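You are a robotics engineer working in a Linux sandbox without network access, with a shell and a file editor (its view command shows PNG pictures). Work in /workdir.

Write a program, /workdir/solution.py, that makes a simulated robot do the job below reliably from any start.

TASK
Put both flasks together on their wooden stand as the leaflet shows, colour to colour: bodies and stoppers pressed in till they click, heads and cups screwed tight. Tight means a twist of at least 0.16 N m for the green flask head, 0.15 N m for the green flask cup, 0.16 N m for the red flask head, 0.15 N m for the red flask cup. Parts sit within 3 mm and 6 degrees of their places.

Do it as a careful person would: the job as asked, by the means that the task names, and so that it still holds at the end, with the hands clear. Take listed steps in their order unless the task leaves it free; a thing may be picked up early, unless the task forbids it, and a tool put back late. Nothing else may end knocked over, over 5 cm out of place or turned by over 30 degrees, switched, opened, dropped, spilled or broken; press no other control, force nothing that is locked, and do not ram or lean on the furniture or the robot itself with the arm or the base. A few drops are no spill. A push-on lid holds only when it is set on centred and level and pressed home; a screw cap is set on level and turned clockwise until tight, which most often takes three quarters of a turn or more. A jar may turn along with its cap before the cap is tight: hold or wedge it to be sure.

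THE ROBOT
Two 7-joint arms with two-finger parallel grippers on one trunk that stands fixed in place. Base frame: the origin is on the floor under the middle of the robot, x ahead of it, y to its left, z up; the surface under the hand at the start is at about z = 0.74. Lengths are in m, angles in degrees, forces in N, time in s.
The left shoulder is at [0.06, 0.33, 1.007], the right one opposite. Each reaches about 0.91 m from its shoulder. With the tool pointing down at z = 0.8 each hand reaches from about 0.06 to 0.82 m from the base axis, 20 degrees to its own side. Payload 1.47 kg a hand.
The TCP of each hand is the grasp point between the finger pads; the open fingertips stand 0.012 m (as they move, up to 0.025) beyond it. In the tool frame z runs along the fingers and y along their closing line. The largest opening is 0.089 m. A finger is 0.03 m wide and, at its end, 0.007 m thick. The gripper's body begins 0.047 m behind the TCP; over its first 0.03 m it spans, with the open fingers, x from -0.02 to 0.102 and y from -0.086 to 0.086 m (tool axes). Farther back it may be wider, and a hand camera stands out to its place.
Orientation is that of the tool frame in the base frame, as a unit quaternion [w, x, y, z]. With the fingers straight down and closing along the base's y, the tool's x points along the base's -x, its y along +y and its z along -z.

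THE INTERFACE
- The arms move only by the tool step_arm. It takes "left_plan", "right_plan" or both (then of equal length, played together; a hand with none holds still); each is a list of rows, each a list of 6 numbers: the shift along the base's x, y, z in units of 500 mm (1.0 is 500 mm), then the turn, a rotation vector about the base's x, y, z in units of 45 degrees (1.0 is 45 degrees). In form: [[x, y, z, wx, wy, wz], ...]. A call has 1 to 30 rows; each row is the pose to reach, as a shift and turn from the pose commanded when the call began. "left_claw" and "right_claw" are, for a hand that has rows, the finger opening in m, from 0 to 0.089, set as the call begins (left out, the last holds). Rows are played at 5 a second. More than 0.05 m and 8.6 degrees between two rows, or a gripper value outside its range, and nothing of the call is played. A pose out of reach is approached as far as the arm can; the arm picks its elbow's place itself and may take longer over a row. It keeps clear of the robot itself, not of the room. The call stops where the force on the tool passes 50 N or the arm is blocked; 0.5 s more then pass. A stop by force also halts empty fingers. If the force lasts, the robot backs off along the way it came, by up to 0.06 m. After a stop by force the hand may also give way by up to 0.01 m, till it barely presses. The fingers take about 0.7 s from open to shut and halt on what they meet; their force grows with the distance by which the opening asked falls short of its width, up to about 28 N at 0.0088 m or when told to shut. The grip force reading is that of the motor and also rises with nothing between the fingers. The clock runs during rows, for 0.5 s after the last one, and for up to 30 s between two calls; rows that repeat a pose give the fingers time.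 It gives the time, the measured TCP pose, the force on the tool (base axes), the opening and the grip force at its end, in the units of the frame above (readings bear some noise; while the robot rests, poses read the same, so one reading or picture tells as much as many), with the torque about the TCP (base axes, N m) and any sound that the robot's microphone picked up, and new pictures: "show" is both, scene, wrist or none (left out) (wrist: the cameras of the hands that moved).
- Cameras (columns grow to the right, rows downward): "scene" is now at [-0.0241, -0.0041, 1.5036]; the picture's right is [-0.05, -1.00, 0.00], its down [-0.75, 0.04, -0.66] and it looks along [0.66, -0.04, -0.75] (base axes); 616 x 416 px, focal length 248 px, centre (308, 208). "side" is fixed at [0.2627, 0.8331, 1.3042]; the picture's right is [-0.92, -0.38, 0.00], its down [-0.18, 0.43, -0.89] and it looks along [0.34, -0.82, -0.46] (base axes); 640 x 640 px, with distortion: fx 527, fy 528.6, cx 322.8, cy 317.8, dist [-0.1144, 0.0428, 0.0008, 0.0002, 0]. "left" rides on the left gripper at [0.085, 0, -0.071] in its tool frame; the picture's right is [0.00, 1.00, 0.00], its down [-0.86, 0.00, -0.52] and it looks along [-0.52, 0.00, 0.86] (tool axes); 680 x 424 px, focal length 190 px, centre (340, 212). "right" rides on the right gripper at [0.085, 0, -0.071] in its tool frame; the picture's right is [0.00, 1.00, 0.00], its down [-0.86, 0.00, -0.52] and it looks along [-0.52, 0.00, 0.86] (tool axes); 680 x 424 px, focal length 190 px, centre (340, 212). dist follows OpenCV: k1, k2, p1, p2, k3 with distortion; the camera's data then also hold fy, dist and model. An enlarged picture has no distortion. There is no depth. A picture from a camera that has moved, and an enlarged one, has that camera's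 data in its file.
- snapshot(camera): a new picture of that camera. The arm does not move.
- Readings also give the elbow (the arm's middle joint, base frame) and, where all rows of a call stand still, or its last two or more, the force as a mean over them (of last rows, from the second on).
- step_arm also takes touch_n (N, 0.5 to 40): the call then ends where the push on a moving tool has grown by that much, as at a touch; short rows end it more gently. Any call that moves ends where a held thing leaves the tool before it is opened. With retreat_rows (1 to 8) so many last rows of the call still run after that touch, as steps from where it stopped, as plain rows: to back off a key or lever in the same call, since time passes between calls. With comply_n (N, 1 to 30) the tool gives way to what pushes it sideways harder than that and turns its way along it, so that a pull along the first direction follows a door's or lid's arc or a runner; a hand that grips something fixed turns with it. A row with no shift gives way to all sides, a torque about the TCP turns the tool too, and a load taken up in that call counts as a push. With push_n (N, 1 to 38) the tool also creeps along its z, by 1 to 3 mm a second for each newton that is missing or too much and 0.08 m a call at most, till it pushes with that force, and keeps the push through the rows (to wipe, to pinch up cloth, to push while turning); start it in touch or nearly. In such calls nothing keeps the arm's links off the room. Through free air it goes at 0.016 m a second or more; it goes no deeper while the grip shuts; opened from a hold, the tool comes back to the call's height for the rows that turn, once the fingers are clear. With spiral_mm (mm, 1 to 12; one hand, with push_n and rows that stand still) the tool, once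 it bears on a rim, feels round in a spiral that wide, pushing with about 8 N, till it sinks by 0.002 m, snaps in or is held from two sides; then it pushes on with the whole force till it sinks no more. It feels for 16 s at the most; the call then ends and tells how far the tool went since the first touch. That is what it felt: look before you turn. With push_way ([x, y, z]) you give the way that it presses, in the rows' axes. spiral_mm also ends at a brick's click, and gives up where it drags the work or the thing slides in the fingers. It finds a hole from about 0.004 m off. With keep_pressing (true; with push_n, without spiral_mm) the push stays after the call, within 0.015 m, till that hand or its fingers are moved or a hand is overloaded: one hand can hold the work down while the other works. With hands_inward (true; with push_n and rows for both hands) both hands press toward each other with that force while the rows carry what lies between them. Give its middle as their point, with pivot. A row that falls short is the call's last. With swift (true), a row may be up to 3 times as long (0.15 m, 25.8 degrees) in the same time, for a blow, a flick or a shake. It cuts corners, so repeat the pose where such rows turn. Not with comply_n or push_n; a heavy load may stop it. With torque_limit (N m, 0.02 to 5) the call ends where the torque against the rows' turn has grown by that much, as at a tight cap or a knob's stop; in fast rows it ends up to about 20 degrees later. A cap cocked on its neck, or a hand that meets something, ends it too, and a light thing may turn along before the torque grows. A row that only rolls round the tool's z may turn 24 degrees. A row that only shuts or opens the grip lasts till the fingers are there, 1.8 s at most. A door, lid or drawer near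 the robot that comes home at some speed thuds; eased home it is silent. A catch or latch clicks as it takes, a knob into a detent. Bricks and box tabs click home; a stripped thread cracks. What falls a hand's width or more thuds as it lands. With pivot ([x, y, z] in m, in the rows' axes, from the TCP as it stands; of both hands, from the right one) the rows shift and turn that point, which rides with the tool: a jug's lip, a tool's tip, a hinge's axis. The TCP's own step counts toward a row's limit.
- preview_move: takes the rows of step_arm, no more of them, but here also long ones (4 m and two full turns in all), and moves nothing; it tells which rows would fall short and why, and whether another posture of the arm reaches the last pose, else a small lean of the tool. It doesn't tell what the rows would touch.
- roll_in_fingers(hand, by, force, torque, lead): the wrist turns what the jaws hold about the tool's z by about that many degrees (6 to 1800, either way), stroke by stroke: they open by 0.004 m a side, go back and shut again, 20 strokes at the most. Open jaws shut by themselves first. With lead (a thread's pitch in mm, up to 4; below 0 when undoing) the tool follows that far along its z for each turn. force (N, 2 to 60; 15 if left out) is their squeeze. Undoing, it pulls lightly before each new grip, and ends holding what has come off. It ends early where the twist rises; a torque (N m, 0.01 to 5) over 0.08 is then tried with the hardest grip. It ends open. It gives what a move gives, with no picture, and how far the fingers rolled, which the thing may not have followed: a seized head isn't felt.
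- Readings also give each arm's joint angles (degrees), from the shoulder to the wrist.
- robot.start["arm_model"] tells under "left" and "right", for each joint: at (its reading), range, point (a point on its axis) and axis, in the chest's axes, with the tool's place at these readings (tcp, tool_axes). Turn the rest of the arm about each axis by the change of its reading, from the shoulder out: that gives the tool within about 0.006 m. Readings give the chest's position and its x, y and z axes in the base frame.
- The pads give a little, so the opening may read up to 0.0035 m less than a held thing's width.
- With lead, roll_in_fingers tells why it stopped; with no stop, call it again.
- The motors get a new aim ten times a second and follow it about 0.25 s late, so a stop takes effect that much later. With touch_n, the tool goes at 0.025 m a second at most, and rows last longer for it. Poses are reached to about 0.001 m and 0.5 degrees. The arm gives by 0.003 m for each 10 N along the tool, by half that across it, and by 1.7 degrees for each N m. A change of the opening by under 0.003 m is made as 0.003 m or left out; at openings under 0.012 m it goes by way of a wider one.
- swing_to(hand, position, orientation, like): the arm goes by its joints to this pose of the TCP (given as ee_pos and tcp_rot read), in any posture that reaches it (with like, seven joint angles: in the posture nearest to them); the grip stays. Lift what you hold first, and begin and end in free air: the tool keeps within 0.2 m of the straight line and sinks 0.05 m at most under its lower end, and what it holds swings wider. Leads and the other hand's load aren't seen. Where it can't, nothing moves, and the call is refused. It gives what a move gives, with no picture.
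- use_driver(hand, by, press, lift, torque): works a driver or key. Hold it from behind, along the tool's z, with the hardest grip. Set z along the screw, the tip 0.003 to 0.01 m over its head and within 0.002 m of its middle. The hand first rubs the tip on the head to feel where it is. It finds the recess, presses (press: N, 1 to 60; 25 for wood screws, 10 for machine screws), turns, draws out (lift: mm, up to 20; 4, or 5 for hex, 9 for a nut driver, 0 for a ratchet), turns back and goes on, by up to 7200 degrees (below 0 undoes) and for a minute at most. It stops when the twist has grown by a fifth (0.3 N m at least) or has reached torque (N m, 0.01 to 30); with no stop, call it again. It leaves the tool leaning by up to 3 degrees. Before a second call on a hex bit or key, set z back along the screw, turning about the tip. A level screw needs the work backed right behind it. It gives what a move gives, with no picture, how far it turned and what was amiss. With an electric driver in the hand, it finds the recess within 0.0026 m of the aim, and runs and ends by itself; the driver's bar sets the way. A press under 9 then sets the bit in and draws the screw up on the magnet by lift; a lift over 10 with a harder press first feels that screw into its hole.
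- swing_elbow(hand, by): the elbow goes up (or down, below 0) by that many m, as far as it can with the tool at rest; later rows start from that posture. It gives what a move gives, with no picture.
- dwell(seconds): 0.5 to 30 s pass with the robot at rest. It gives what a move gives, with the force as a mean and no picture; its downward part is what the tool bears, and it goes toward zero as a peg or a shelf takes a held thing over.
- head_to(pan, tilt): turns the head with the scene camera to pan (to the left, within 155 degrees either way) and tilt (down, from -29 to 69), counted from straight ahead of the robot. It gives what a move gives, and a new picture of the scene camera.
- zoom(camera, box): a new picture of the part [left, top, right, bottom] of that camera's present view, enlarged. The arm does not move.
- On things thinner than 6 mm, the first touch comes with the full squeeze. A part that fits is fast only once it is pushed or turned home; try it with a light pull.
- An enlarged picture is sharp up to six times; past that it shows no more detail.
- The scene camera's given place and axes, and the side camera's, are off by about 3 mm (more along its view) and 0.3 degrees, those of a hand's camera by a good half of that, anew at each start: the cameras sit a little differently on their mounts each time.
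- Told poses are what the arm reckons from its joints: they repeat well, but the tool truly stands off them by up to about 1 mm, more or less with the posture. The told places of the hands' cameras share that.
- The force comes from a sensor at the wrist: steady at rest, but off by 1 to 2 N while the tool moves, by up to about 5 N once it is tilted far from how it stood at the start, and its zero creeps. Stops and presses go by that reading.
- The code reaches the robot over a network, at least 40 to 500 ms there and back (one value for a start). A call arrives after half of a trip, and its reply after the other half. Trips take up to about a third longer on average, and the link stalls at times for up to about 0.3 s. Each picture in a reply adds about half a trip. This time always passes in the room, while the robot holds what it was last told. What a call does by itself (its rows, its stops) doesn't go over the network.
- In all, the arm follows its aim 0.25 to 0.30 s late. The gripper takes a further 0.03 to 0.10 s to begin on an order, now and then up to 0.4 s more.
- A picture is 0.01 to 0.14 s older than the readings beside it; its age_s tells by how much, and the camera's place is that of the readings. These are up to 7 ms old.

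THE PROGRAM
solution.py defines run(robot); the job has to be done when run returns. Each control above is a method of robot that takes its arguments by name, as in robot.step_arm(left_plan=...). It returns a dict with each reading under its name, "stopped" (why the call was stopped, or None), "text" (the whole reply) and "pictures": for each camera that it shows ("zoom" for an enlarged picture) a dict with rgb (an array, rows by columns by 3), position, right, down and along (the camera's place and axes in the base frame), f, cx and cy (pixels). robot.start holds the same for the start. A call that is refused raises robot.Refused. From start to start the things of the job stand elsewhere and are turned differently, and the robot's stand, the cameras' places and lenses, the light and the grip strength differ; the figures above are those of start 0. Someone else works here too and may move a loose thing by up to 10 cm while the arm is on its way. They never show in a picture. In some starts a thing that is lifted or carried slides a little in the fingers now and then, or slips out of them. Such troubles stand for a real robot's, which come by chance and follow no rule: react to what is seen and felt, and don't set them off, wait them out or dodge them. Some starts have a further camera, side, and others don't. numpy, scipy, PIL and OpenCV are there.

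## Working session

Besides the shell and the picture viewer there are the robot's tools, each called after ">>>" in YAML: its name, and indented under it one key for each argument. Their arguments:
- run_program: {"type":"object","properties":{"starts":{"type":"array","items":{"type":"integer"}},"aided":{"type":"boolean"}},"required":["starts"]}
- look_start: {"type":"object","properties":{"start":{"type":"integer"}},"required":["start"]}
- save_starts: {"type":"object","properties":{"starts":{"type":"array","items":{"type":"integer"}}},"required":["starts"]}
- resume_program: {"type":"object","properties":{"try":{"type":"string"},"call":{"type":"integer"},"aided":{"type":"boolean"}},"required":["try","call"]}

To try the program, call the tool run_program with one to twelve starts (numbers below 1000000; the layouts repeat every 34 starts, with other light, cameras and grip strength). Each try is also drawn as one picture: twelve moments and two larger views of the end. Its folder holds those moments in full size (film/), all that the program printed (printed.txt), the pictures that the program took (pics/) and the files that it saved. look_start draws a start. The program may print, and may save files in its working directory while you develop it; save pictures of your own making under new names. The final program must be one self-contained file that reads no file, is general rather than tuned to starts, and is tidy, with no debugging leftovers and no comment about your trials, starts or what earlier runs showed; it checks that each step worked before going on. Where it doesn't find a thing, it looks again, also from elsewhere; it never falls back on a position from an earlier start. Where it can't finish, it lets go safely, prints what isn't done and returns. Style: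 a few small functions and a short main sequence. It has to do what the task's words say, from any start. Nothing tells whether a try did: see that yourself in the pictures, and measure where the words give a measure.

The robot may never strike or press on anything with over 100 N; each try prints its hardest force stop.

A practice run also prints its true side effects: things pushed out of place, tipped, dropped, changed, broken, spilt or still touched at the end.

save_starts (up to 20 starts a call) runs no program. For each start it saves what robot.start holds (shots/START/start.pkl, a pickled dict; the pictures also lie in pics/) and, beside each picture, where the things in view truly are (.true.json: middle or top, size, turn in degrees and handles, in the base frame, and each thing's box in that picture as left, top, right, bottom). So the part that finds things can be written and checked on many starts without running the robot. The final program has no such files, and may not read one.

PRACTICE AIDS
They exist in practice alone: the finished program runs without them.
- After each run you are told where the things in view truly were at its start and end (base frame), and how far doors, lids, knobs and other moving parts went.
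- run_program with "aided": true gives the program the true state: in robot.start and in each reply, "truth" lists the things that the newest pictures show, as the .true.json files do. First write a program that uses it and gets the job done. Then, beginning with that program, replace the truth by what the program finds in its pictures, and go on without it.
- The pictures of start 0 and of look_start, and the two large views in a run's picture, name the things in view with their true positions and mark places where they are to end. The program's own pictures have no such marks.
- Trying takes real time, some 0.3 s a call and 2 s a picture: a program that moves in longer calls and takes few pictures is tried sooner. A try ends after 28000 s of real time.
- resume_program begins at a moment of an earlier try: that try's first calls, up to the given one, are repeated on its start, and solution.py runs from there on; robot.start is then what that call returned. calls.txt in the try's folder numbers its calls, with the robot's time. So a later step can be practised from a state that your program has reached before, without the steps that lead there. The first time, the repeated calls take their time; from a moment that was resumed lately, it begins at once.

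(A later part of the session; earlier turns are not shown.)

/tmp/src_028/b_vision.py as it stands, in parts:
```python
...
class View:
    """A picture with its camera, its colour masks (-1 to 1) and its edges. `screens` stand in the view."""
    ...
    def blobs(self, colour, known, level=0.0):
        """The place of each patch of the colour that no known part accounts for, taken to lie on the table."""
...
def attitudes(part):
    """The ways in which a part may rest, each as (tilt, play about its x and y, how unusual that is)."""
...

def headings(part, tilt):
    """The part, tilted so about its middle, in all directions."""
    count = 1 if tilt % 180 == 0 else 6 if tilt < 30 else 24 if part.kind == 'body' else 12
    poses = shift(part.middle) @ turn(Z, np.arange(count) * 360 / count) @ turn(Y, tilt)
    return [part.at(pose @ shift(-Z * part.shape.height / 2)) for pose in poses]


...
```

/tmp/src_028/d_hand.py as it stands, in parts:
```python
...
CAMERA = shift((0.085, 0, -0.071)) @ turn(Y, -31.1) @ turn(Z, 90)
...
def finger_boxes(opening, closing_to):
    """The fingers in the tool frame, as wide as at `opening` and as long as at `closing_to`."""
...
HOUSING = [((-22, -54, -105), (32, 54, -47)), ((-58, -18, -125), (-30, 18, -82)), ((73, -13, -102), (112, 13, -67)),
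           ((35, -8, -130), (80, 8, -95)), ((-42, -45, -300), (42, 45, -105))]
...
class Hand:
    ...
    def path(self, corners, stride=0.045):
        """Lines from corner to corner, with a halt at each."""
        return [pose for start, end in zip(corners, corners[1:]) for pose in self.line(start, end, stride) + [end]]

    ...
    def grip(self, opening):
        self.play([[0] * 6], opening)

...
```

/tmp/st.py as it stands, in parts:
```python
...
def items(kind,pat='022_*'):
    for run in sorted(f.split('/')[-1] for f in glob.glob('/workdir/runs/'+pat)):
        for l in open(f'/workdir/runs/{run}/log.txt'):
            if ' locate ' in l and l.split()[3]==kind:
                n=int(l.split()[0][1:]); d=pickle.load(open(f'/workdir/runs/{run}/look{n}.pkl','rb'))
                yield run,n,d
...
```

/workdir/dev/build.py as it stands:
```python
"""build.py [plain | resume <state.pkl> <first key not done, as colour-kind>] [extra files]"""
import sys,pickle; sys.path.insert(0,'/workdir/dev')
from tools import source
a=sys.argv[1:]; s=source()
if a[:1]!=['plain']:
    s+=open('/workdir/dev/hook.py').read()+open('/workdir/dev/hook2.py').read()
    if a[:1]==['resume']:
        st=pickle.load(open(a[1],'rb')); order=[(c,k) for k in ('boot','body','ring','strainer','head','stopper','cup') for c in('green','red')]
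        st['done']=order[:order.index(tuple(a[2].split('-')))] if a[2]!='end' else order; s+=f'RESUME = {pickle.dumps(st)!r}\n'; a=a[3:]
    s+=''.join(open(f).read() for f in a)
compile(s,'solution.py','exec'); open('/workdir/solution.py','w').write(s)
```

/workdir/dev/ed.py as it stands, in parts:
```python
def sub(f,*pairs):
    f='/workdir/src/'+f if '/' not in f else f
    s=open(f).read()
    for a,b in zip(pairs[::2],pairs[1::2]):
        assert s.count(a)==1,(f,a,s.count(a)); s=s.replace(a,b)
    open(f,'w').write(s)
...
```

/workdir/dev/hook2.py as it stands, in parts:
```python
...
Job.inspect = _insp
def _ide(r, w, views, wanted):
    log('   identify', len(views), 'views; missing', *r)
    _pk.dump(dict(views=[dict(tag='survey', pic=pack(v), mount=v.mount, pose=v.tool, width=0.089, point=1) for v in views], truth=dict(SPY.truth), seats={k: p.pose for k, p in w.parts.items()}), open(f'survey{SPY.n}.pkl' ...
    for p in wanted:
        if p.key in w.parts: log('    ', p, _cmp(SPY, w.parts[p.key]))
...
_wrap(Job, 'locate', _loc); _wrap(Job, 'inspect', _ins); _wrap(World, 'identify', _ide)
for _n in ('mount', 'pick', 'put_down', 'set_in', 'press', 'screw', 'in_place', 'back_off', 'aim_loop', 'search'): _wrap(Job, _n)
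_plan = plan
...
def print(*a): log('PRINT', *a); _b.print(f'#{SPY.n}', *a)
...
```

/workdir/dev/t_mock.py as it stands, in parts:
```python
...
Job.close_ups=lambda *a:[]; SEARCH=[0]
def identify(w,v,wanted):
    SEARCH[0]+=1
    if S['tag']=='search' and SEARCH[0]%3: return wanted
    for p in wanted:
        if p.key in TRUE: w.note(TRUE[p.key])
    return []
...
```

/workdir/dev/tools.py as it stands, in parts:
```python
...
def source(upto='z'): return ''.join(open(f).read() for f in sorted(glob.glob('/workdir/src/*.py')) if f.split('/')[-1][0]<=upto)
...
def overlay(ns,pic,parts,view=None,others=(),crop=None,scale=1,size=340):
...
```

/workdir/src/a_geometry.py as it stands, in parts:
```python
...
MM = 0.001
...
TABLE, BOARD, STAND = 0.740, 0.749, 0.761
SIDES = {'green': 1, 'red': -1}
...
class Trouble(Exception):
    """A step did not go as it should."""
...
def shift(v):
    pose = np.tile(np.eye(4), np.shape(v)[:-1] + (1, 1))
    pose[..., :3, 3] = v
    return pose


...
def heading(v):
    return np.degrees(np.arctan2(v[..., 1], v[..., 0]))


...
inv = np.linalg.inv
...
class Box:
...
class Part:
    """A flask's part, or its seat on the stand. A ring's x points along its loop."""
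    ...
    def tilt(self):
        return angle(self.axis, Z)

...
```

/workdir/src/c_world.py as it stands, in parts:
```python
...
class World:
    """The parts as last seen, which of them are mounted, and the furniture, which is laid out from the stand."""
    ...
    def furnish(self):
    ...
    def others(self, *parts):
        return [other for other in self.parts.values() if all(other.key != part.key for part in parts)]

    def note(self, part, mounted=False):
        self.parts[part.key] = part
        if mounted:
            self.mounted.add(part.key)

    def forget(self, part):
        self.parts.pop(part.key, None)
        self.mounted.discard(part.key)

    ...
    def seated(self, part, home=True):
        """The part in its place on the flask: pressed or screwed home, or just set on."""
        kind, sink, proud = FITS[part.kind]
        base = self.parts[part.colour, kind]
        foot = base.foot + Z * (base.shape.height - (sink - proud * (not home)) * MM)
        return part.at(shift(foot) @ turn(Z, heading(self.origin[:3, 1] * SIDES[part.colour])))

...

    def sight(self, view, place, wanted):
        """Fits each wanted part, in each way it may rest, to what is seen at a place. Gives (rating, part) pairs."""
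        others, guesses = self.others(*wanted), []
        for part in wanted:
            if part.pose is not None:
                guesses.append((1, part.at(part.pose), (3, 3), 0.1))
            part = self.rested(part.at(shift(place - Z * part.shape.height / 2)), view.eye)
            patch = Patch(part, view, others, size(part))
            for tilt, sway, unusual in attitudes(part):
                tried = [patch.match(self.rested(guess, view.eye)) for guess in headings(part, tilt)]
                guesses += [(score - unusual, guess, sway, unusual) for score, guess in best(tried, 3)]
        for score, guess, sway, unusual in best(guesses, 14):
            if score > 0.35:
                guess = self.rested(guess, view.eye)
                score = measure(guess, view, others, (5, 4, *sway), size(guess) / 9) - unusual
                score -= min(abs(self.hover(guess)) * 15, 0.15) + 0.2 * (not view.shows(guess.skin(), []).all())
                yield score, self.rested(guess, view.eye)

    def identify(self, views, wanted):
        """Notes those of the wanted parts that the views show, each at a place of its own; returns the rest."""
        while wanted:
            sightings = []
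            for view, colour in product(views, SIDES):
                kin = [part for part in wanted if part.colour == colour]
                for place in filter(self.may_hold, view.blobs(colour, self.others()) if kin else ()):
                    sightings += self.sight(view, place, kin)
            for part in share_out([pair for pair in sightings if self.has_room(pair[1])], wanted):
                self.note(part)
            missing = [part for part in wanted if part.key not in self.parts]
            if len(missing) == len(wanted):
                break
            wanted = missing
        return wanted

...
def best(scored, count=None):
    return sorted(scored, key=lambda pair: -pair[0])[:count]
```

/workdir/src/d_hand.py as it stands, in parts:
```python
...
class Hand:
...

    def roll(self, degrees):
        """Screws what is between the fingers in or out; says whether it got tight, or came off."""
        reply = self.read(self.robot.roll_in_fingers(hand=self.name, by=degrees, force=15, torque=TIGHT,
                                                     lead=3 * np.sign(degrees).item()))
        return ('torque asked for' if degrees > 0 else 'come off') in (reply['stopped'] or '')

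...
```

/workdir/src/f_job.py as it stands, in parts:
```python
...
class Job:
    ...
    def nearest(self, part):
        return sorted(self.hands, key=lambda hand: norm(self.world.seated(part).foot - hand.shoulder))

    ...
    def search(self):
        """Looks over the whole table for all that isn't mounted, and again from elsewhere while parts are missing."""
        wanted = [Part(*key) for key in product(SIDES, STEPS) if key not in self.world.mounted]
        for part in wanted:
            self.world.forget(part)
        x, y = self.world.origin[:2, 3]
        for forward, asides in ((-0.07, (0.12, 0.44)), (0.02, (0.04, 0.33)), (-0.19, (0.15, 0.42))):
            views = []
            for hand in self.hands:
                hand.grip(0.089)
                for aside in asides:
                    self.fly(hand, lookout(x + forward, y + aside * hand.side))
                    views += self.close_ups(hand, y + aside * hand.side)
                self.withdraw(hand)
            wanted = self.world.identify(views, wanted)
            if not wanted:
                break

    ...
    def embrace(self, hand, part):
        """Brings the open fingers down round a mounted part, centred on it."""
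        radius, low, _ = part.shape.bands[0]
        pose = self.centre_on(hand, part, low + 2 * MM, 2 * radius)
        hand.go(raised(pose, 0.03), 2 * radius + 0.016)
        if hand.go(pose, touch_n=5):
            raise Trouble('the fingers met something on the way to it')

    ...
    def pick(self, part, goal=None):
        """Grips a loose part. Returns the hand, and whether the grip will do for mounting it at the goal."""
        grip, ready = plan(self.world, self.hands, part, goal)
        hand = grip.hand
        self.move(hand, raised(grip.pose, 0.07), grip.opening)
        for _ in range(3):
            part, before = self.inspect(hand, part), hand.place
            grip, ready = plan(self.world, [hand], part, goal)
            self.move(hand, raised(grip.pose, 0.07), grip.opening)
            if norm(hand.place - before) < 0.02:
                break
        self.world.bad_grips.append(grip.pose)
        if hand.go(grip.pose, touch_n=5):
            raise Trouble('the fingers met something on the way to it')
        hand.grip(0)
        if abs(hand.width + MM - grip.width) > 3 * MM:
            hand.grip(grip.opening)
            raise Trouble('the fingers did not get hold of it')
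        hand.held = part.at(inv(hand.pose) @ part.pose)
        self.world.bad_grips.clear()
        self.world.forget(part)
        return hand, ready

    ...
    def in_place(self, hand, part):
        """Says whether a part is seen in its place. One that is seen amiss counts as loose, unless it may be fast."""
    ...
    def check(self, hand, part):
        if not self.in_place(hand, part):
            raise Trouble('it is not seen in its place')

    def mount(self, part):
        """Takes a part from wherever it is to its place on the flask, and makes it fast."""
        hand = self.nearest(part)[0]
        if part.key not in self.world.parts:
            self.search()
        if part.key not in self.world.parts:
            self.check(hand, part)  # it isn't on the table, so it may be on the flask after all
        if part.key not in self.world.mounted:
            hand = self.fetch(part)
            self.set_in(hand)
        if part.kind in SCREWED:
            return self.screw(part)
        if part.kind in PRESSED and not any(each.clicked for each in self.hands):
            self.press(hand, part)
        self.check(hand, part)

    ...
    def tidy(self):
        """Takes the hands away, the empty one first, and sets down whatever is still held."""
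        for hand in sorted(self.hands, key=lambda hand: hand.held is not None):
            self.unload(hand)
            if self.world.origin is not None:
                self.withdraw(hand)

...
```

View /workdir/runs/037_start130/film.png

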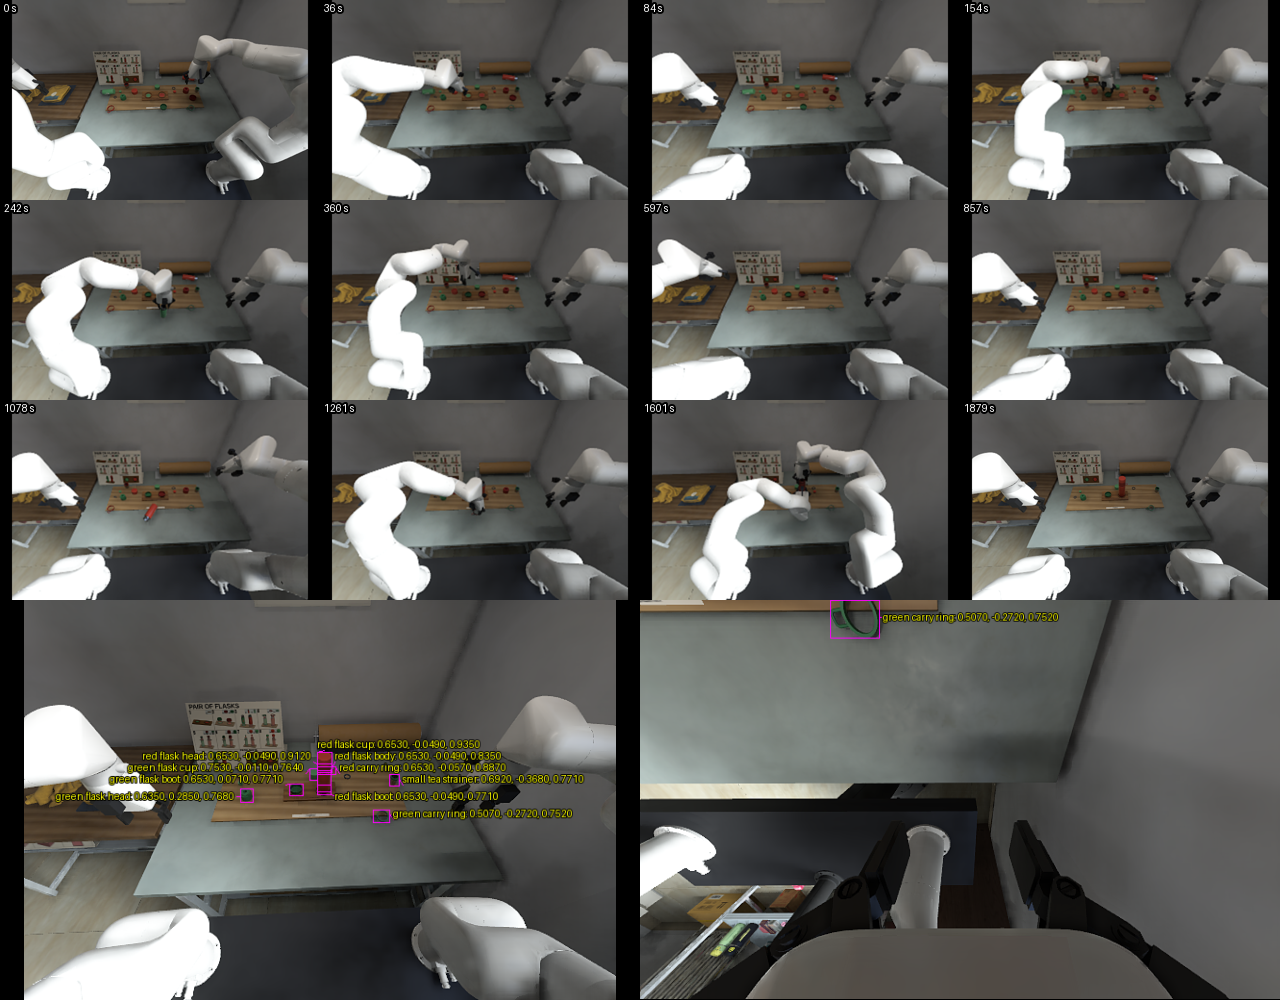

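View /workdir/runs/037_start132/film.png

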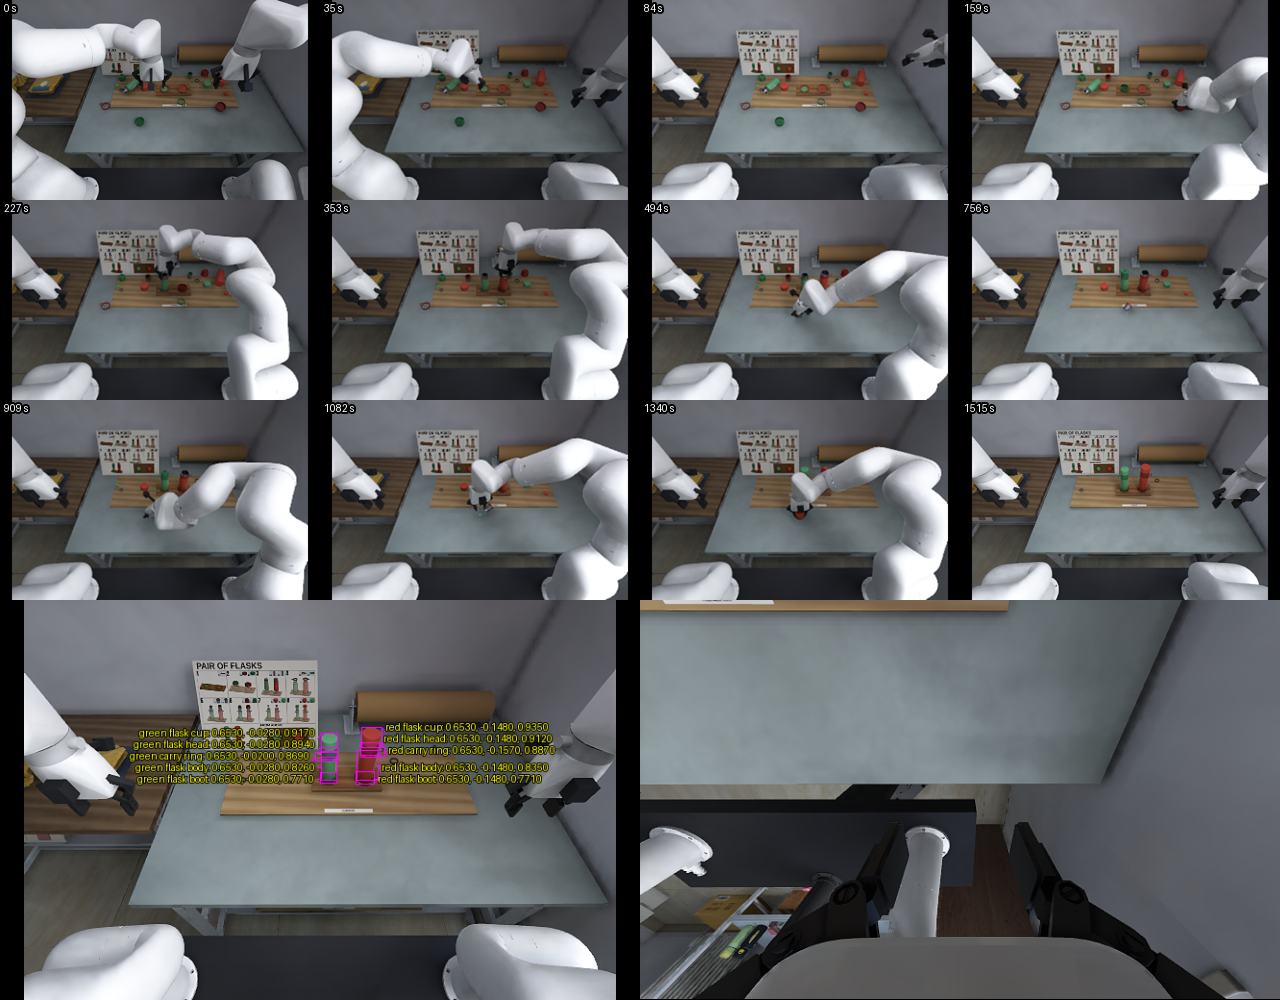

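```bash
cd /workdir; ls runs/037_start132/pics | grep png | awk -F_ '$1>=340 && $1<=415' | tr '\n' ' '; cat runs/037_start132/pics/357_*.json | head -c 600; python3 - <<'EOF'
from PIL import Image, ImageDraw
import glob,os
fs=[f for f in sorted(glob.glob('/workdir/runs/037_start132/pics/*.png')) if 353<=int(os.path.basename(f)[:3])<=410]
W=Image.new('RGB',(6*270,((len(fs)+5)//6)*170))
for i,f in enumerate(fs):
    im=Image.open(f).convert('RGB').resize((270,170),Image.LANCZOS); ImageDraw.Draw(im).text((3,3),os.path.basename(f),fill='yellow'); W.paste(im,(i%6*270,i//6*170))
W.save('/tmp/o.png')
EOF
```

```text
340_zoom.png 341_zoom.png 347_zoom.png 352_zoom.png 363_left.png 364_zoom.png 365_zoom.png 367_left.png 368_zoom.png 369_zoom.png 373_right.png 374_zoom.png 375_zoom.png 377_right.png 378_zoom.png 379_zoom.png 380_zoom.png 385_zoom.png 397_left.png 398_zoom.png 399_zoom.png 401_left.png 403_zoom.png 404_zoom.png 408_right.png 409_zoom.png 410_zoom.png 411_zoom.png 413_right.png 414_zoom.png 415_zoom.png cat: 'runs/037_start132/pics/357_*.json': No such file or directory
```

View /tmp/o.png

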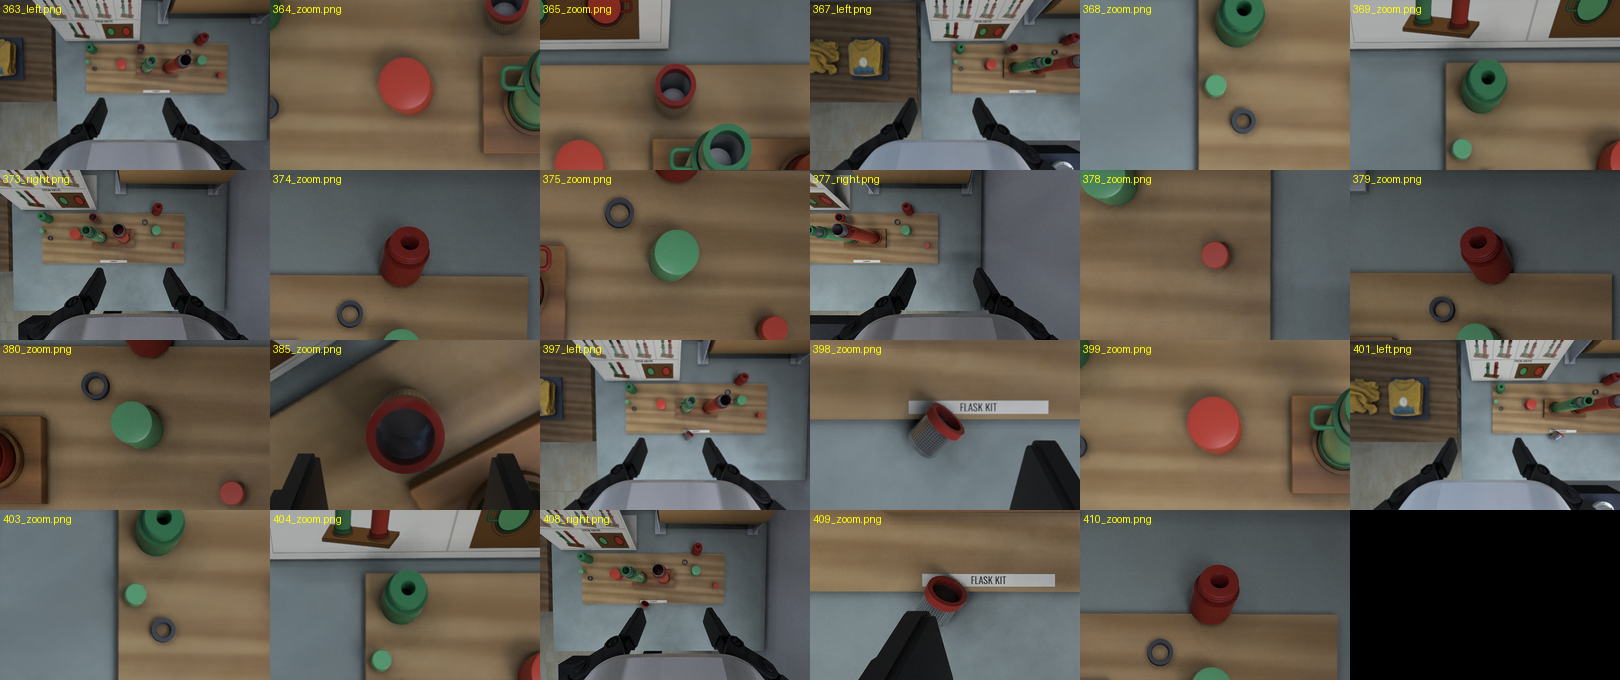

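```bash
cd /workdir; cat runs/037_start132/pics/398_zoom.json | tr -d ' \n' | cut -c1-700; echo; cat dev/tools.py | head -40; ls dev; ls runs/037_start132/pics | grep png | awk -F_ '$1>415 && $1<=480' | tr '\n' ' '
```

```text
{"position":[0.5701,0.031,1.1731],"right":[0.0001,-1.0,0.0002],"down":[-0.9998,-0.0001,0.0198],"along":[-0.0197,-0.0002,-0.9998],"f":1004.5,"cx":141.2,"cy":84.8,"age_s":0.022}

import glob,pickle,time,sys
sys.path.insert(0,'/workdir/dev')
def source(upto='z'): return ''.join(open(f).read() for f in sorted(glob.glob('/workdir/src/*.py')) if f.split('/')[-1][0]<=upto)
import numpy as np, cv2
from rect import grid
np.set_printoptions(precision=1,suppress=True,linewidth=220,legacy='1.25')
def key(name): return ('green' if 'green' in name or 'small' in name else 'red'),name.split()[-1]
def truths(T):
    out={}
    for n,t in (T.items() if isinstance(T,dict) else [(t['name'],t) for t in T]):
        c=np.array(t['centre'])
        if n=='flask stand':
            for col,sg in(('green',1),('red',-1)): out[col,'seat']=(c+[0,.06*sg,.0065],0,0)
        elif key(n)[1] in('boot','body','ring','strainer','head','stopper','cup'):
            if 'ring' in n: c=c-0.0085*np.array([np.cos(np.radians(t['yaw'])),np.sin(np.radians(t['yaw'])),0])
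            out[key(n)]=(c,t['tilt'],t['yaw'])
    return out
def overlay(ns,pic,parts,view=None,others=(),crop=None,scale=1,size=340):
    v=view or ns['View'](pic); im=(255*(pic['rgb']/255.)**(1/1.4)).astype(np.uint8)
    if crop is not None:
        u=v.project(crop[0]); r=crop[1]*v.focal/((crop[0]-v.eye)@v.pose[:3,2]); scale=size/2/r; off=size/2-u*scale
        im=cv2.warpAffine(im,np.array([[scale,0,off[0]],[0,scale,off[1]]]),(size,size),flags=cv2.INTER_CUBIC)
    else: im=cv2.resize(im,None,fx=scale,fy=scale,interpolation=cv2.INTER_CUBIC); off=(scale-1)/2
    for p in parts:
        for u in ns['outline'](p,v,[o for o in list(parts)+list(others) if o is not p])[1]: cv2.circle(im,tuple(np.round((u*scale+off)*16).astype(int)),14,(0,255,255),-1,cv2.LINE_AA,4)
    return im
__pycache__
build.py
ed.py
geo.py
hook.py
hook2.py
kin.py
lg.py
lg.sh
lib0.py
lib1.py
looks.py
mont.py
moved.py
rect.py
stats.py
t_ident.py
t_mock.py
t_plan.py
tools.py
truth.py
vis.py
416_zoom.png 420_left.png 421_zoom.png 423_left.png 428_right.png 429_zoom.png 431_right.png 435_left.png 436_zoom.png 438_left.png 442_right.png 443_zoom.png 445_right.png 448_zoom.png 450_zoom.png 454_zoom.png 456_zoom.png 458_zoom.png 463_zoom.png 472_zoom.png 
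```

```bash
cd /workdir; cat dev/t_ident.py; cat > dev/t_132.py <<'EOF'
import sys,json,os; os.environ['OMP_NUM_THREADS']='1'; sys.path.insert(0,'/workdir/dev')
from tools import *
from PIL import Image
ns={}; exec(source(),ns); globals().update(ns)
def load(run,name):
    j=json.load(open(f'/workdir/runs/{run}/pics/{name}.json')); j['rgb']=np.array(Image.open(f'/workdir/runs/{run}/pics/{name}.png').convert('RGB'))
    P=np.eye(4); P[:3,:3]=Rotation.from_matrix(np.transpose([j['right'],j['down'],j['along']])).as_matrix(); P[:3,3]=j['position']; tool=P@inv(CAMERA)
    return j,View(j,P,[Box(*c,tool) for c in finger_boxes(.089,.089)+HOUSING[:1]])
def world():
    w=World()
    for c,y in(('green',-0.028),('red',-0.148)): w.note(Part(c,'seat',shift(np.array([0.653,y,STAND]))))
    w.furnish()
    for k in('boot','body','ring'):
        for c in SIDES: w.note(w.seated(Part(c,k)),mounted=True)
    w.note(w.seated(Part('green','strainer')),mounted=True); return w
if __name__=='__main__':
    ims=[]
    for n in('398','409','421','429','436','443'):
        pic,v=load('037_start132',n+'_zoom'); w=world()
        for place in v.blobs('red',w.others()):
            if place[0]>0.56: continue
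            r=best(w.sight(v,place,[Part('red','strainer')]),4); print(n,place*1e3,[f'{s:.2f} t{p.tilt:.0f} h{heading(p.axis):.0f}' for s,p in r])
            ims.append(overlay(ns,pic,[p for s,p in r[:1]],v,crop=(place,0.05),size=260))
    Image.fromarray(np.hstack(ims)).save('/tmp/o.png')
EOF
python3 dev/t_132.py
```

```text
import sys,os; os.environ['OMP_NUM_THREADS']='1'
sys.path.insert(0,'/workdir/dev')
from tools import *
ns={}; exec(source('d'),ns); globals().update(ns)
def load(f,tags=('survey',)):
    d=pickle.load(open(f,'rb')); w=World()
    for k,p in d['seats'].items():
        if k[1]=='seat': w.note(Part(*k,p))
    w.furnish(); views=[]
    for v in d['views']:
        if v['tag'] in tags and v['point'] is not None:
            p=dict(v['pic']); p['rgb']=cv2.imdecode(p['rgb'],1)
            vv=View(p,v['pose']@(CAMERA@v['mount'] if norm(v['mount'][:3,3])<0.02 else v['mount']),[Box(*c,v['pose']) for c in finger_boxes(v['width'],v['width'])+HOUSING[:1]]); vv.picture=p; views.append(vv)
    return d,w,views
if __name__=='__main__':
  for f in sys.argv[1:]:
    d,w,views=load(f); T=truths(d['truth']); t0=time.process_time()
    log=[]; sight=w.sight
    def spy(*a):
        r=list(sight(*a)); log.extend(r); return r
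    w.sight=spy
    miss=w.identify(views,[Part(c,k) for c in SIDES for k in STEPS])
    print(f,len(views),'views %.0f s'%(time.process_time()-t0),'missing',[str(m) for m in miss])
    for k,(c,tilt,yaw) in sorted(T.items()):
        if k[1]=='seat': continue
        here=best([(s,p) for s,p in log if norm((p.middle-c)[:2])<0.02+0.02*(k[1]=='body')])
        right=next((s for s,p in here if p.kind==k[1] and abs(p.tilt-tilt)<14),0)
        wrong=next(((s,p) for s,p in here if not(p.kind==k[1] and abs(p.tilt-tilt)<25)),None)
        p=w.parts.get(k)
        err=(p.middle-c)*1e3 if p else None
        bad=p is None or norm(err)>3.5 or abs(p.tilt-tilt)>4 or (wrong and right-wrong[0]<0.15) or right<0.7
        if bad or '-v' in os.environ.get('V',''): print('   ',k,'tilt %.0f'%tilt,'got',p and '%.0f'%p.tilt,err,'right %.2f'%right,'wrong',wrong and '%.2f %s %.0f'%(wrong[0],wrong[1].kind,wrong[1].tilt))
398 [512.4 -51.1 761. ] ['0.17 t84 h109', '0.16 t86 h-37']
409 [510.  -42.2 761. ] ['0.15 t83 h151']
421 [511.  -49.6 761. ] ['0.15 t88 h148', '0.14 t80 h-54', '0.12 t87 h119']
429 [507.3 -44.8 761. ] ['0.20 t85 h127', '0.17 t84 h152']
436 [514.2 -51.4 761. ] ['0.24 t80 h-36', '0.09 t80 h149']
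443 [513.8 -41.5 761. ] ['0.25 t84 h145', '0.19 t87 h-28', '0.13 t82 h-170']
```

View /tmp/o.png

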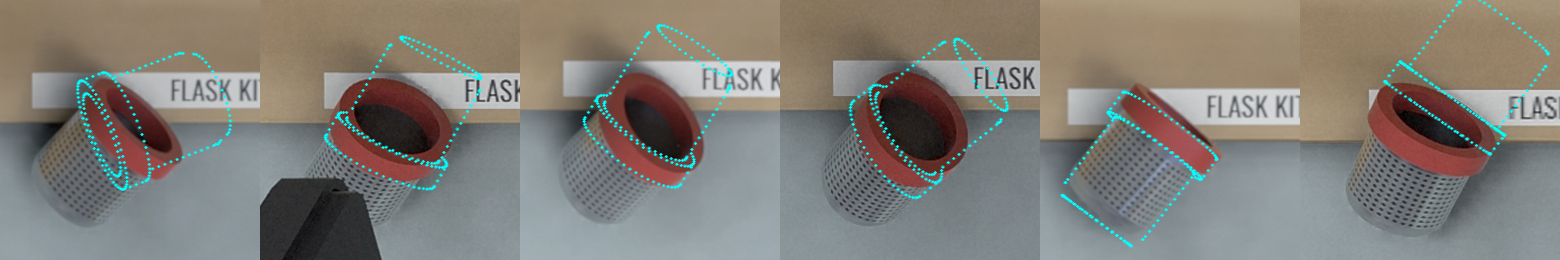

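```bash
cd /workdir; cat > /tmp/e3.py <<'EOF'
import sys; sys.path.insert(0,'/workdir/dev')
from ed import *
sub('b_vision.py','''def headings(part, tilt):''','''def propped(part):
    """The same for a part that leans on an edge or on something else, which it may do at any tilt."""
    return [(tilt, (10, 8), 0.12) for tilt in range(12, 90 if part.kind == 'ring' else 180, 14)]


def headings(part, tilt):''')
sub('c_world.py','def sight(self, view, place, wanted):','def sight(self, view, place, wanted, ways=attitudes):',
'in attitudes(part):','in ways(part):',
'def identify(self, views, wanted):','def identify(self, views, wanted, ways=attitudes):',
'self.sight(view, place, kin)','self.sight(view, place, kin, ways)')
sub('d_hand.py','''    def roll(self, degrees):''','''    def take(self, width):
        """Shuts the fingers on something of a known width."""
        opening = self.width
        self.grip(0)
        if abs(self.width + MM - width) > 3 * MM:
            self.grip(opening)
            raise Trouble('the fingers did not get hold of it')

    def roll(self, degrees):''')
sub('f_job.py','wanted = self.world.identify(views, wanted)','wanted = self.world.identify(views, self.world.identify(views, wanted), propped)',
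'''        hand.grip(0)
        if abs(hand.width + MM - grip.width) > 3 * MM:
            hand.grip(grip.opening)
            raise Trouble('the fingers did not get hold of it')
''','''        hand.take(grip.width)
''',
'''    def mount(self, part):''','''    def find_on_flask(self, hand, part):
        """Looks for a part on its flask, and feels for it too, since its empty place can look much the same."""
        self.in_place(hand, part)
        if part.key not in self.world.parts:
            raise Trouble('it is nowhere to be seen')
        if part.key in self.world.mounted:
            try:
                self.embrace(hand, part)
                hand.take(2 * part.shape.bands[0][0])
                hand.grip(hand.width + 0.016)
            except Trouble:
                self.world.forget(part)
                raise

    def mount(self, part):''',
"self.check(hand, part)  # it isn't on the table, so it may be on the flask after all","self.find_on_flask(hand, part)")
sub('/workdir/dev/hook2.py','def _ide(r, w, views, wanted):\n','def _ide(r, w, views, wanted, *a):\n    if not wanted: return\n',"'back_off', ","'back_off', 'find_on_flask', ")
sub('/workdir/dev/t_mock.py','def identify(w,v,wanted):\n','def identify(w,v,wanted,*a):\n    if a: return wanted\n')
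sub('/workdir/dev/t_132.py',"[Part('red','strainer')]),4)","[Part('red','strainer')],propped),4)")
EOF
python3 /tmp/e3.py; time python3 dev/t_132.py
```

```text
398 [512.4 -51.1 761. ] ['0.95 t68 h-40', '0.29 t112 h140', '0.25 t116 h140', '0.19 t103 h-52']
409 [510.  -42.2 761. ] ['1.12 t68 h-39', '0.31 t38 h176', '0.17 t43 h152', '0.17 t72 h147']
421 [511.  -49.6 761. ] ['0.93 t68 h-40', '0.36 t66 h-51', '0.21 t110 h-60', '0.20 t38 h122']
429 [507.3 -44.8 761. ] ['1.14 t68 h-40', '0.33 t66 h-52', '0.33 t18 h124', '0.29 t156 h-36']
436 [514.2 -51.4 761. ] ['0.75 t68 h-40', '0.74 t68 h-40', '0.29 t112 h141', '0.24 t120 h144']
443 [513.8 -41.5 761. ] ['1.12 t68 h-39', '0.40 t112 h141', '0.24 t65 h-61', '0.23 t121 h-6']
real	0m4.745s
user	0m4.557s
sys	0m0.126s
```

View /tmp/o.png

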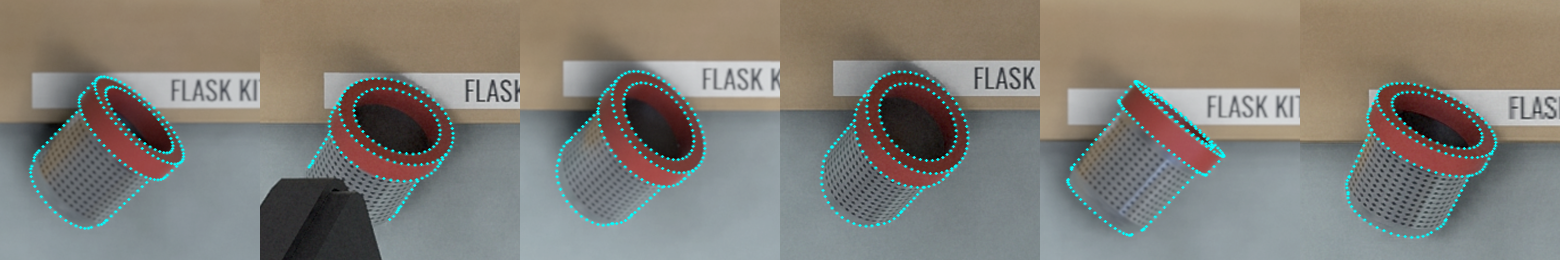

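```bash
cd /workdir; sed -i 's/range(12, 90 if/range(19, 90 if/' src/b_vision.py; python3 dev/t_132.py | cut -c1-70; sed -i 's/range(19, 90 if/range(12, 90 if/' src/b_vision.py; sed -n 124,130p runs/037_start130/calls.txt; cat > solution.py <<'EOF'
def run(robot):
    s = robot.start
    print({k: s[k] for k in ('t', 'stopped', 'left_ee_pos', 'left_gripper_width', 'left_tcp_rot') if k in s})
    print(s['text'][:400].replace('\n', ' | '))
    for i in range(16):
        r = robot.step_arm(right_plan=[[0] * 6], show='scene')
        t = r.get('truth') or []
        t = t.items() if isinstance(t, dict) else [(x['name'], x) for x in t]
        print(round(r['t'], 1), [(x['centre'], x['tilt'], x['yaw']) for n, x in t if n == 'green flask body'])
EOF
```

```text
398 [512.4 -51.1 761. ] ['0.95 t68 h-40', '0.93 t68 h-40', '0.30 t114 
409 [510.  -42.2 761. ] ['1.11 t68 h-39', '0.17 t108 h148', '0.16 t65 
421 [511.  -49.6 761. ] ['0.94 t68 h-40', '0.39 t62 h-47', '0.29 t61 h
429 [507.3 -44.8 761. ] ['1.15 t68 h-40', '0.36 t55 h-38', '0.35 t28 h
436 [514.2 -51.4 761. ] ['0.74 t68 h-40', '0.37 t73 h-40', '0.31 t111 
443 [513.8 -41.5 761. ] ['0.51 t64 h-37', '0.39 t112 h141', '0.38 t113
124 237.6 s step_arm
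125 242.3 s step_arm
126 243.8 s step_arm
127 245.8 s step_arm
128 247.6 s step_arm
129 250.6 s swing_to
130 253.1 s step_arm
```

>>> resume_program:
  try: "037_start130"
  call: 127
  aided: true

```text
start 130: the program ran to its end; ended at 266 s after 16 calls; force stops 0; side effects: vf body a on the floor; picture: runs/038_start130/film.png
truly, at the start (base frame, m): green flask boot middle [0.522, -0.055, 0.759], turned 108.0 degrees; green carry ring middle [0.509, -0.272, 0.752], turned 96.0 degrees; small tea strainer middle [0.692, -0.368, 0.771], turned 121.0 degrees; red flask boot middle [0.61, -0.314, 0.759], turned 175.0 degrees; red carry ring middle [0.523, 0.371, 0.753], turned 168.0 degrees; large tea strainer middle [0.774, 0.272, 0.771], turned 165.0 degrees; green flask body middle [0.704, 0.433, 0.77], turned 86.0 degrees; green flask head middle [0.635, 0.285, 0.768], turned 145.0 degrees; green spout stopper middle [0.711, 0.324, 0.758], turned 59.0 degrees; green flask cup middle [0.753, -0.011, 0.764], turned -133.0 degrees; red flask body middle [0.87, -0.34, 0.767], turned -16.0 degrees; red flask head middle [0.696, -0.27, 0.768], turned -156.0 degrees; red spout stopper middle [0.689, -0.167, 0.758], turned 154.0 degrees; red flask cup middle [0.704, 0.194, 0.764], turned 80.0 degrees; flask stand middle [0.653, 0.01, 0.758], turned -90.0 degrees; flask kit board middle [0.653, 0.01, 0.747], turned -90.0 degrees
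truly, at the end (base frame, m): green flask boot middle [0.653, 0.07, 0.771], turned 84.0 degrees; green carry ring middle [0.508, -0.272, 0.752], turned 96.0 degrees; small tea strainer middle [0.692, -0.368, 0.771], turned 121.0 degrees; red flask boot middle [0.653, -0.049, 0.771], turned -160.0 degrees; red carry ring middle [0.523, 0.371, 0.753], turned 168.0 degrees; large tea strainer middle [0.774, 0.272, 0.771], turned 165.0 degrees; green flask body middle [0.265, 0.233, 0.024], turned -132.0 degrees; green flask head middle [0.635, 0.285, 0.768], turned 145.0 degrees; green spout stopper middle [0.711, 0.324, 0.758], turned 59.0 degrees; green flask cup middle [0.753, -0.011, 0.764], turned -133.0 degrees; red flask body middle [0.87, -0.34, 0.767], turned -16.0 degrees; red flask head middle [0.696, -0.27, 0.768], turned -156.0 degrees; red spout stopper middle [0.689, -0.167, 0.758], turned 154.0 degrees; red flask cup middle [0.704, 0.194, 0.764], turned 80.0 degrees; flask stand middle [0.653, 0.01, 0.758], turned -90.0 degrees; flask kit board middle [0.653, 0.01, 0.747], turned -90.0 degrees
{'t': 245.8, 'stopped': 'stopped in row 6 (left hand): the held thing left the tool; the commanded pose is now the measured one', 'left_ee_pos': [0.5196, 0.0056, 0.9468], 'left_gripper_width': 0.0, 'left_tcp_rot': [0.001, 0.996, -0.086, -0.003]}
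t: 245.8 | left_ee_pos: [0.5196, 0.0056, 0.9468] | left_tcp_rot: [0.001, 0.996, -0.086, -0.003] | left_ft_force: [-0.3, -0.2, 0.1] | left_ft_torque: [0.0, -0.01, -0.01] | left_gripper_width: 0.0 | left_finger_force: 22.4 | left_joint angles: [13.6, 20.4, 25.2, 96.0, -9.1, 65.9, 31.3] | left_elbow: [0.1972, 0.2741, 1.265] | right_ee_pos: [0.33, -0.4199, 1.0295] | right_tcp_rot: [0.0, 1.0, 0.002, -0.001] | right_ft_force
246.8 [([0.283, 0.181, 0.764], 90, 144.0)]
248.1 [([0.256, 0.235, 0.034], 96, -134.0)]
249.3 [([0.265, 0.233, 0.024], 90, -132.0)]
250.5 [([0.265, 0.233, 0.024], 90, -132.0)]
251.8 [([0.265, 0.233, 0.024], 90, -132.0)]
253.0 [([0.265, 0.233, 0.024], 90, -132.0)]
254.2 [([0.265, 0.233, 0.024], 90, -132.0)]
255.4 [([0.265, 0.233, 0.024], 90, -132.0)]
256.7 [([0.265, 0.233, 0.024], 90, -132.0)]
257.9 [([0.265, 0.233, 0.024], 90, -132.0)]
259.1 [([0.265, 0.233, 0.024], 90, -132.0)]
260.4 [([0.265, 0.233, 0.024], 90, -132.0)]
261.6 [([0.265, 0.233, 0.024], 90, -132.0)]
262.8 [([0.265, 0.233, 0.024], 90, -132.0)]
264.1 [([0.265, 0.233, 0.024], 90, -132.0)]
265.3 [([0.265, 0.233, 0.024], 90, -132.0)]
```

```bash
cd /workdir; python3 - <<'EOF'
import sys; sys.path.insert(0,'/workdir/dev')
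from t_132 import *
w=world(); pickle.dump(dict(mounted=w.mounted,origin=w.origin,parts={k:p.pose for k,p in w.parts.items()},mounts=[CAMERA,CAMERA],held=[None,None]),open('/tmp/s132.pkl','wb'))
EOF
cat > /tmp/x3.py <<'EOF'
_m3 = Job.mount
def _probe(job, part, expect):
    job.world.forget(part); job.tidy()
    try: job.find_on_flask(job.nearest(part)[0], part); r = 'found' if part.key in job.world.mounted else 'loose'
    except Trouble as t: r = str(t)
    print('PROBE', part, 'expect', expect, '->', r)
    if expect == 'absent': job.world.forget(part)
    job.tidy()
_seen = set()
def _mount3(job, part):
    if part.key not in _seen and part.key in (('red', 'strainer'), ('red', 'head'), ('red', 'stopper'), ('red', 'cup')):
        _seen.add(part.key); keep = job.world.parts.get(part.key)
        if part.kind == 'strainer':
            job.search(); keep = job.world.parts.get(part.key)
            _probe(job, Part('green', 'strainer'), 'present'); _probe(job, Part('red', 'ring'), 'present')
        _probe(job, part, 'absent')
        if keep: job.world.note(keep)
    _m3(job, part)
    if part.key in (('red', 'stopper'), ('red', 'cup')): _probe(job, part, 'present')
Job.mount = _mount3
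EOF
python3 dev/build.py resume /tmp/s132.pkl red-strainer /tmp/x3.py; sed -n 348,352p runs/037_start132/calls.txt
```

```text
348 590.9 s step_arm
349 597.6 s step_arm
350 599.9 s step_arm
351 601.6 s swing_to
352 603.3 s step_arm
```

>>> resume_program:
  try: "037_start132"
  call: 351
  aided: true

```text
start 132: the program ran to its end; ended at 1653 s after 449 calls; force stops 0; side effects: none; picture: runs/039_start132/film.png
truly, at the start (base frame, m): green flask boot middle [0.409, 0.117, 0.75], turned -142.0 degrees; green carry ring middle [0.544, -0.137, 0.753], turned -155.0 degrees; small tea strainer middle [0.771, -0.213, 0.771], turned -87.0 degrees; red flask boot middle [0.507, -0.37, 0.758], turned 49.0 degrees; red carry ring middle [0.528, 0.346, 0.744], turned 64.0 degrees; large tea strainer middle [0.744, 0.081, 0.771], turned 90.0 degrees; green flask body middle [0.674, 0.193, 0.773], turned 146.0 degrees; green flask head middle [0.757, 0.268, 0.768], turned -138.0 degrees; green spout stopper middle [0.688, 0.293, 0.758], turned 12.0 degrees; green flask cup middle [0.692, -0.322, 0.764], turned -165.0 degrees; red flask body middle [0.751, -0.429, 0.776], turned 39.0 degrees; red flask head middle [0.808, -0.329, 0.765], turned -84.0 degrees; red spout stopper middle [0.614, -0.433, 0.758], turned 81.0 degrees; red flask cup middle [0.671, 0.105, 0.764], turned -177.0 degrees; flask stand middle [0.653, -0.09, 0.758], turned -90.0 degrees; flask kit board middle [0.653, -0.09, 0.747], turned -90.0 degrees
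truly, at the end (base frame, m): green flask boot middle [0.655, -0.029, 0.771], turned -174.0 degrees; green carry ring middle [0.655, -0.021, 0.869], turned 90.0 degrees; small tea strainer middle [0.654, -0.029, 0.875], turned -42.0 degrees; red flask boot middle [0.655, -0.149, 0.771], turned 65.0 degrees; red carry ring middle [0.655, -0.157, 0.887], turned -91.0 degrees; large tea strainer middle [0.655, -0.149, 0.893], turned -99.0 degrees; green flask body middle [0.655, -0.029, 0.826], turned -6.0 degrees; green flask head middle [0.655, -0.029, 0.894], turned -166.0 degrees; green spout stopper middle [0.655, -0.029, 0.914], turned 15.0 degrees; green flask cup middle [0.655, -0.029, 0.917], turned -135.0 degrees; red flask body middle [0.655, -0.149, 0.835], turned 84.0 degrees; red flask head middle [0.655, -0.149, 0.912], turned -39.0 degrees; red spout stopper middle [0.655, -0.149, 0.932], turned 96.0 degrees; red flask cup middle [0.655, -0.149, 0.935], turned 147.0 degrees
#29 PROBE green strainer expect present -> found
#39 PROBE red ring expect present -> found
#48 PROBE red strainer expect absent -> loose
#152 PROBE red head expect absent -> it is nowhere to be seen
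#261 PROBE red stopper expect absent -> it is nowhere to be seen
#300 PROBE red stopper expect present -> found
#346 PROBE red cup expect absent -> it is nowhere to be seen
#410 PROBE red cup expect present -> found
#449 Both flasks are put together.
end t1653 calls 449
```

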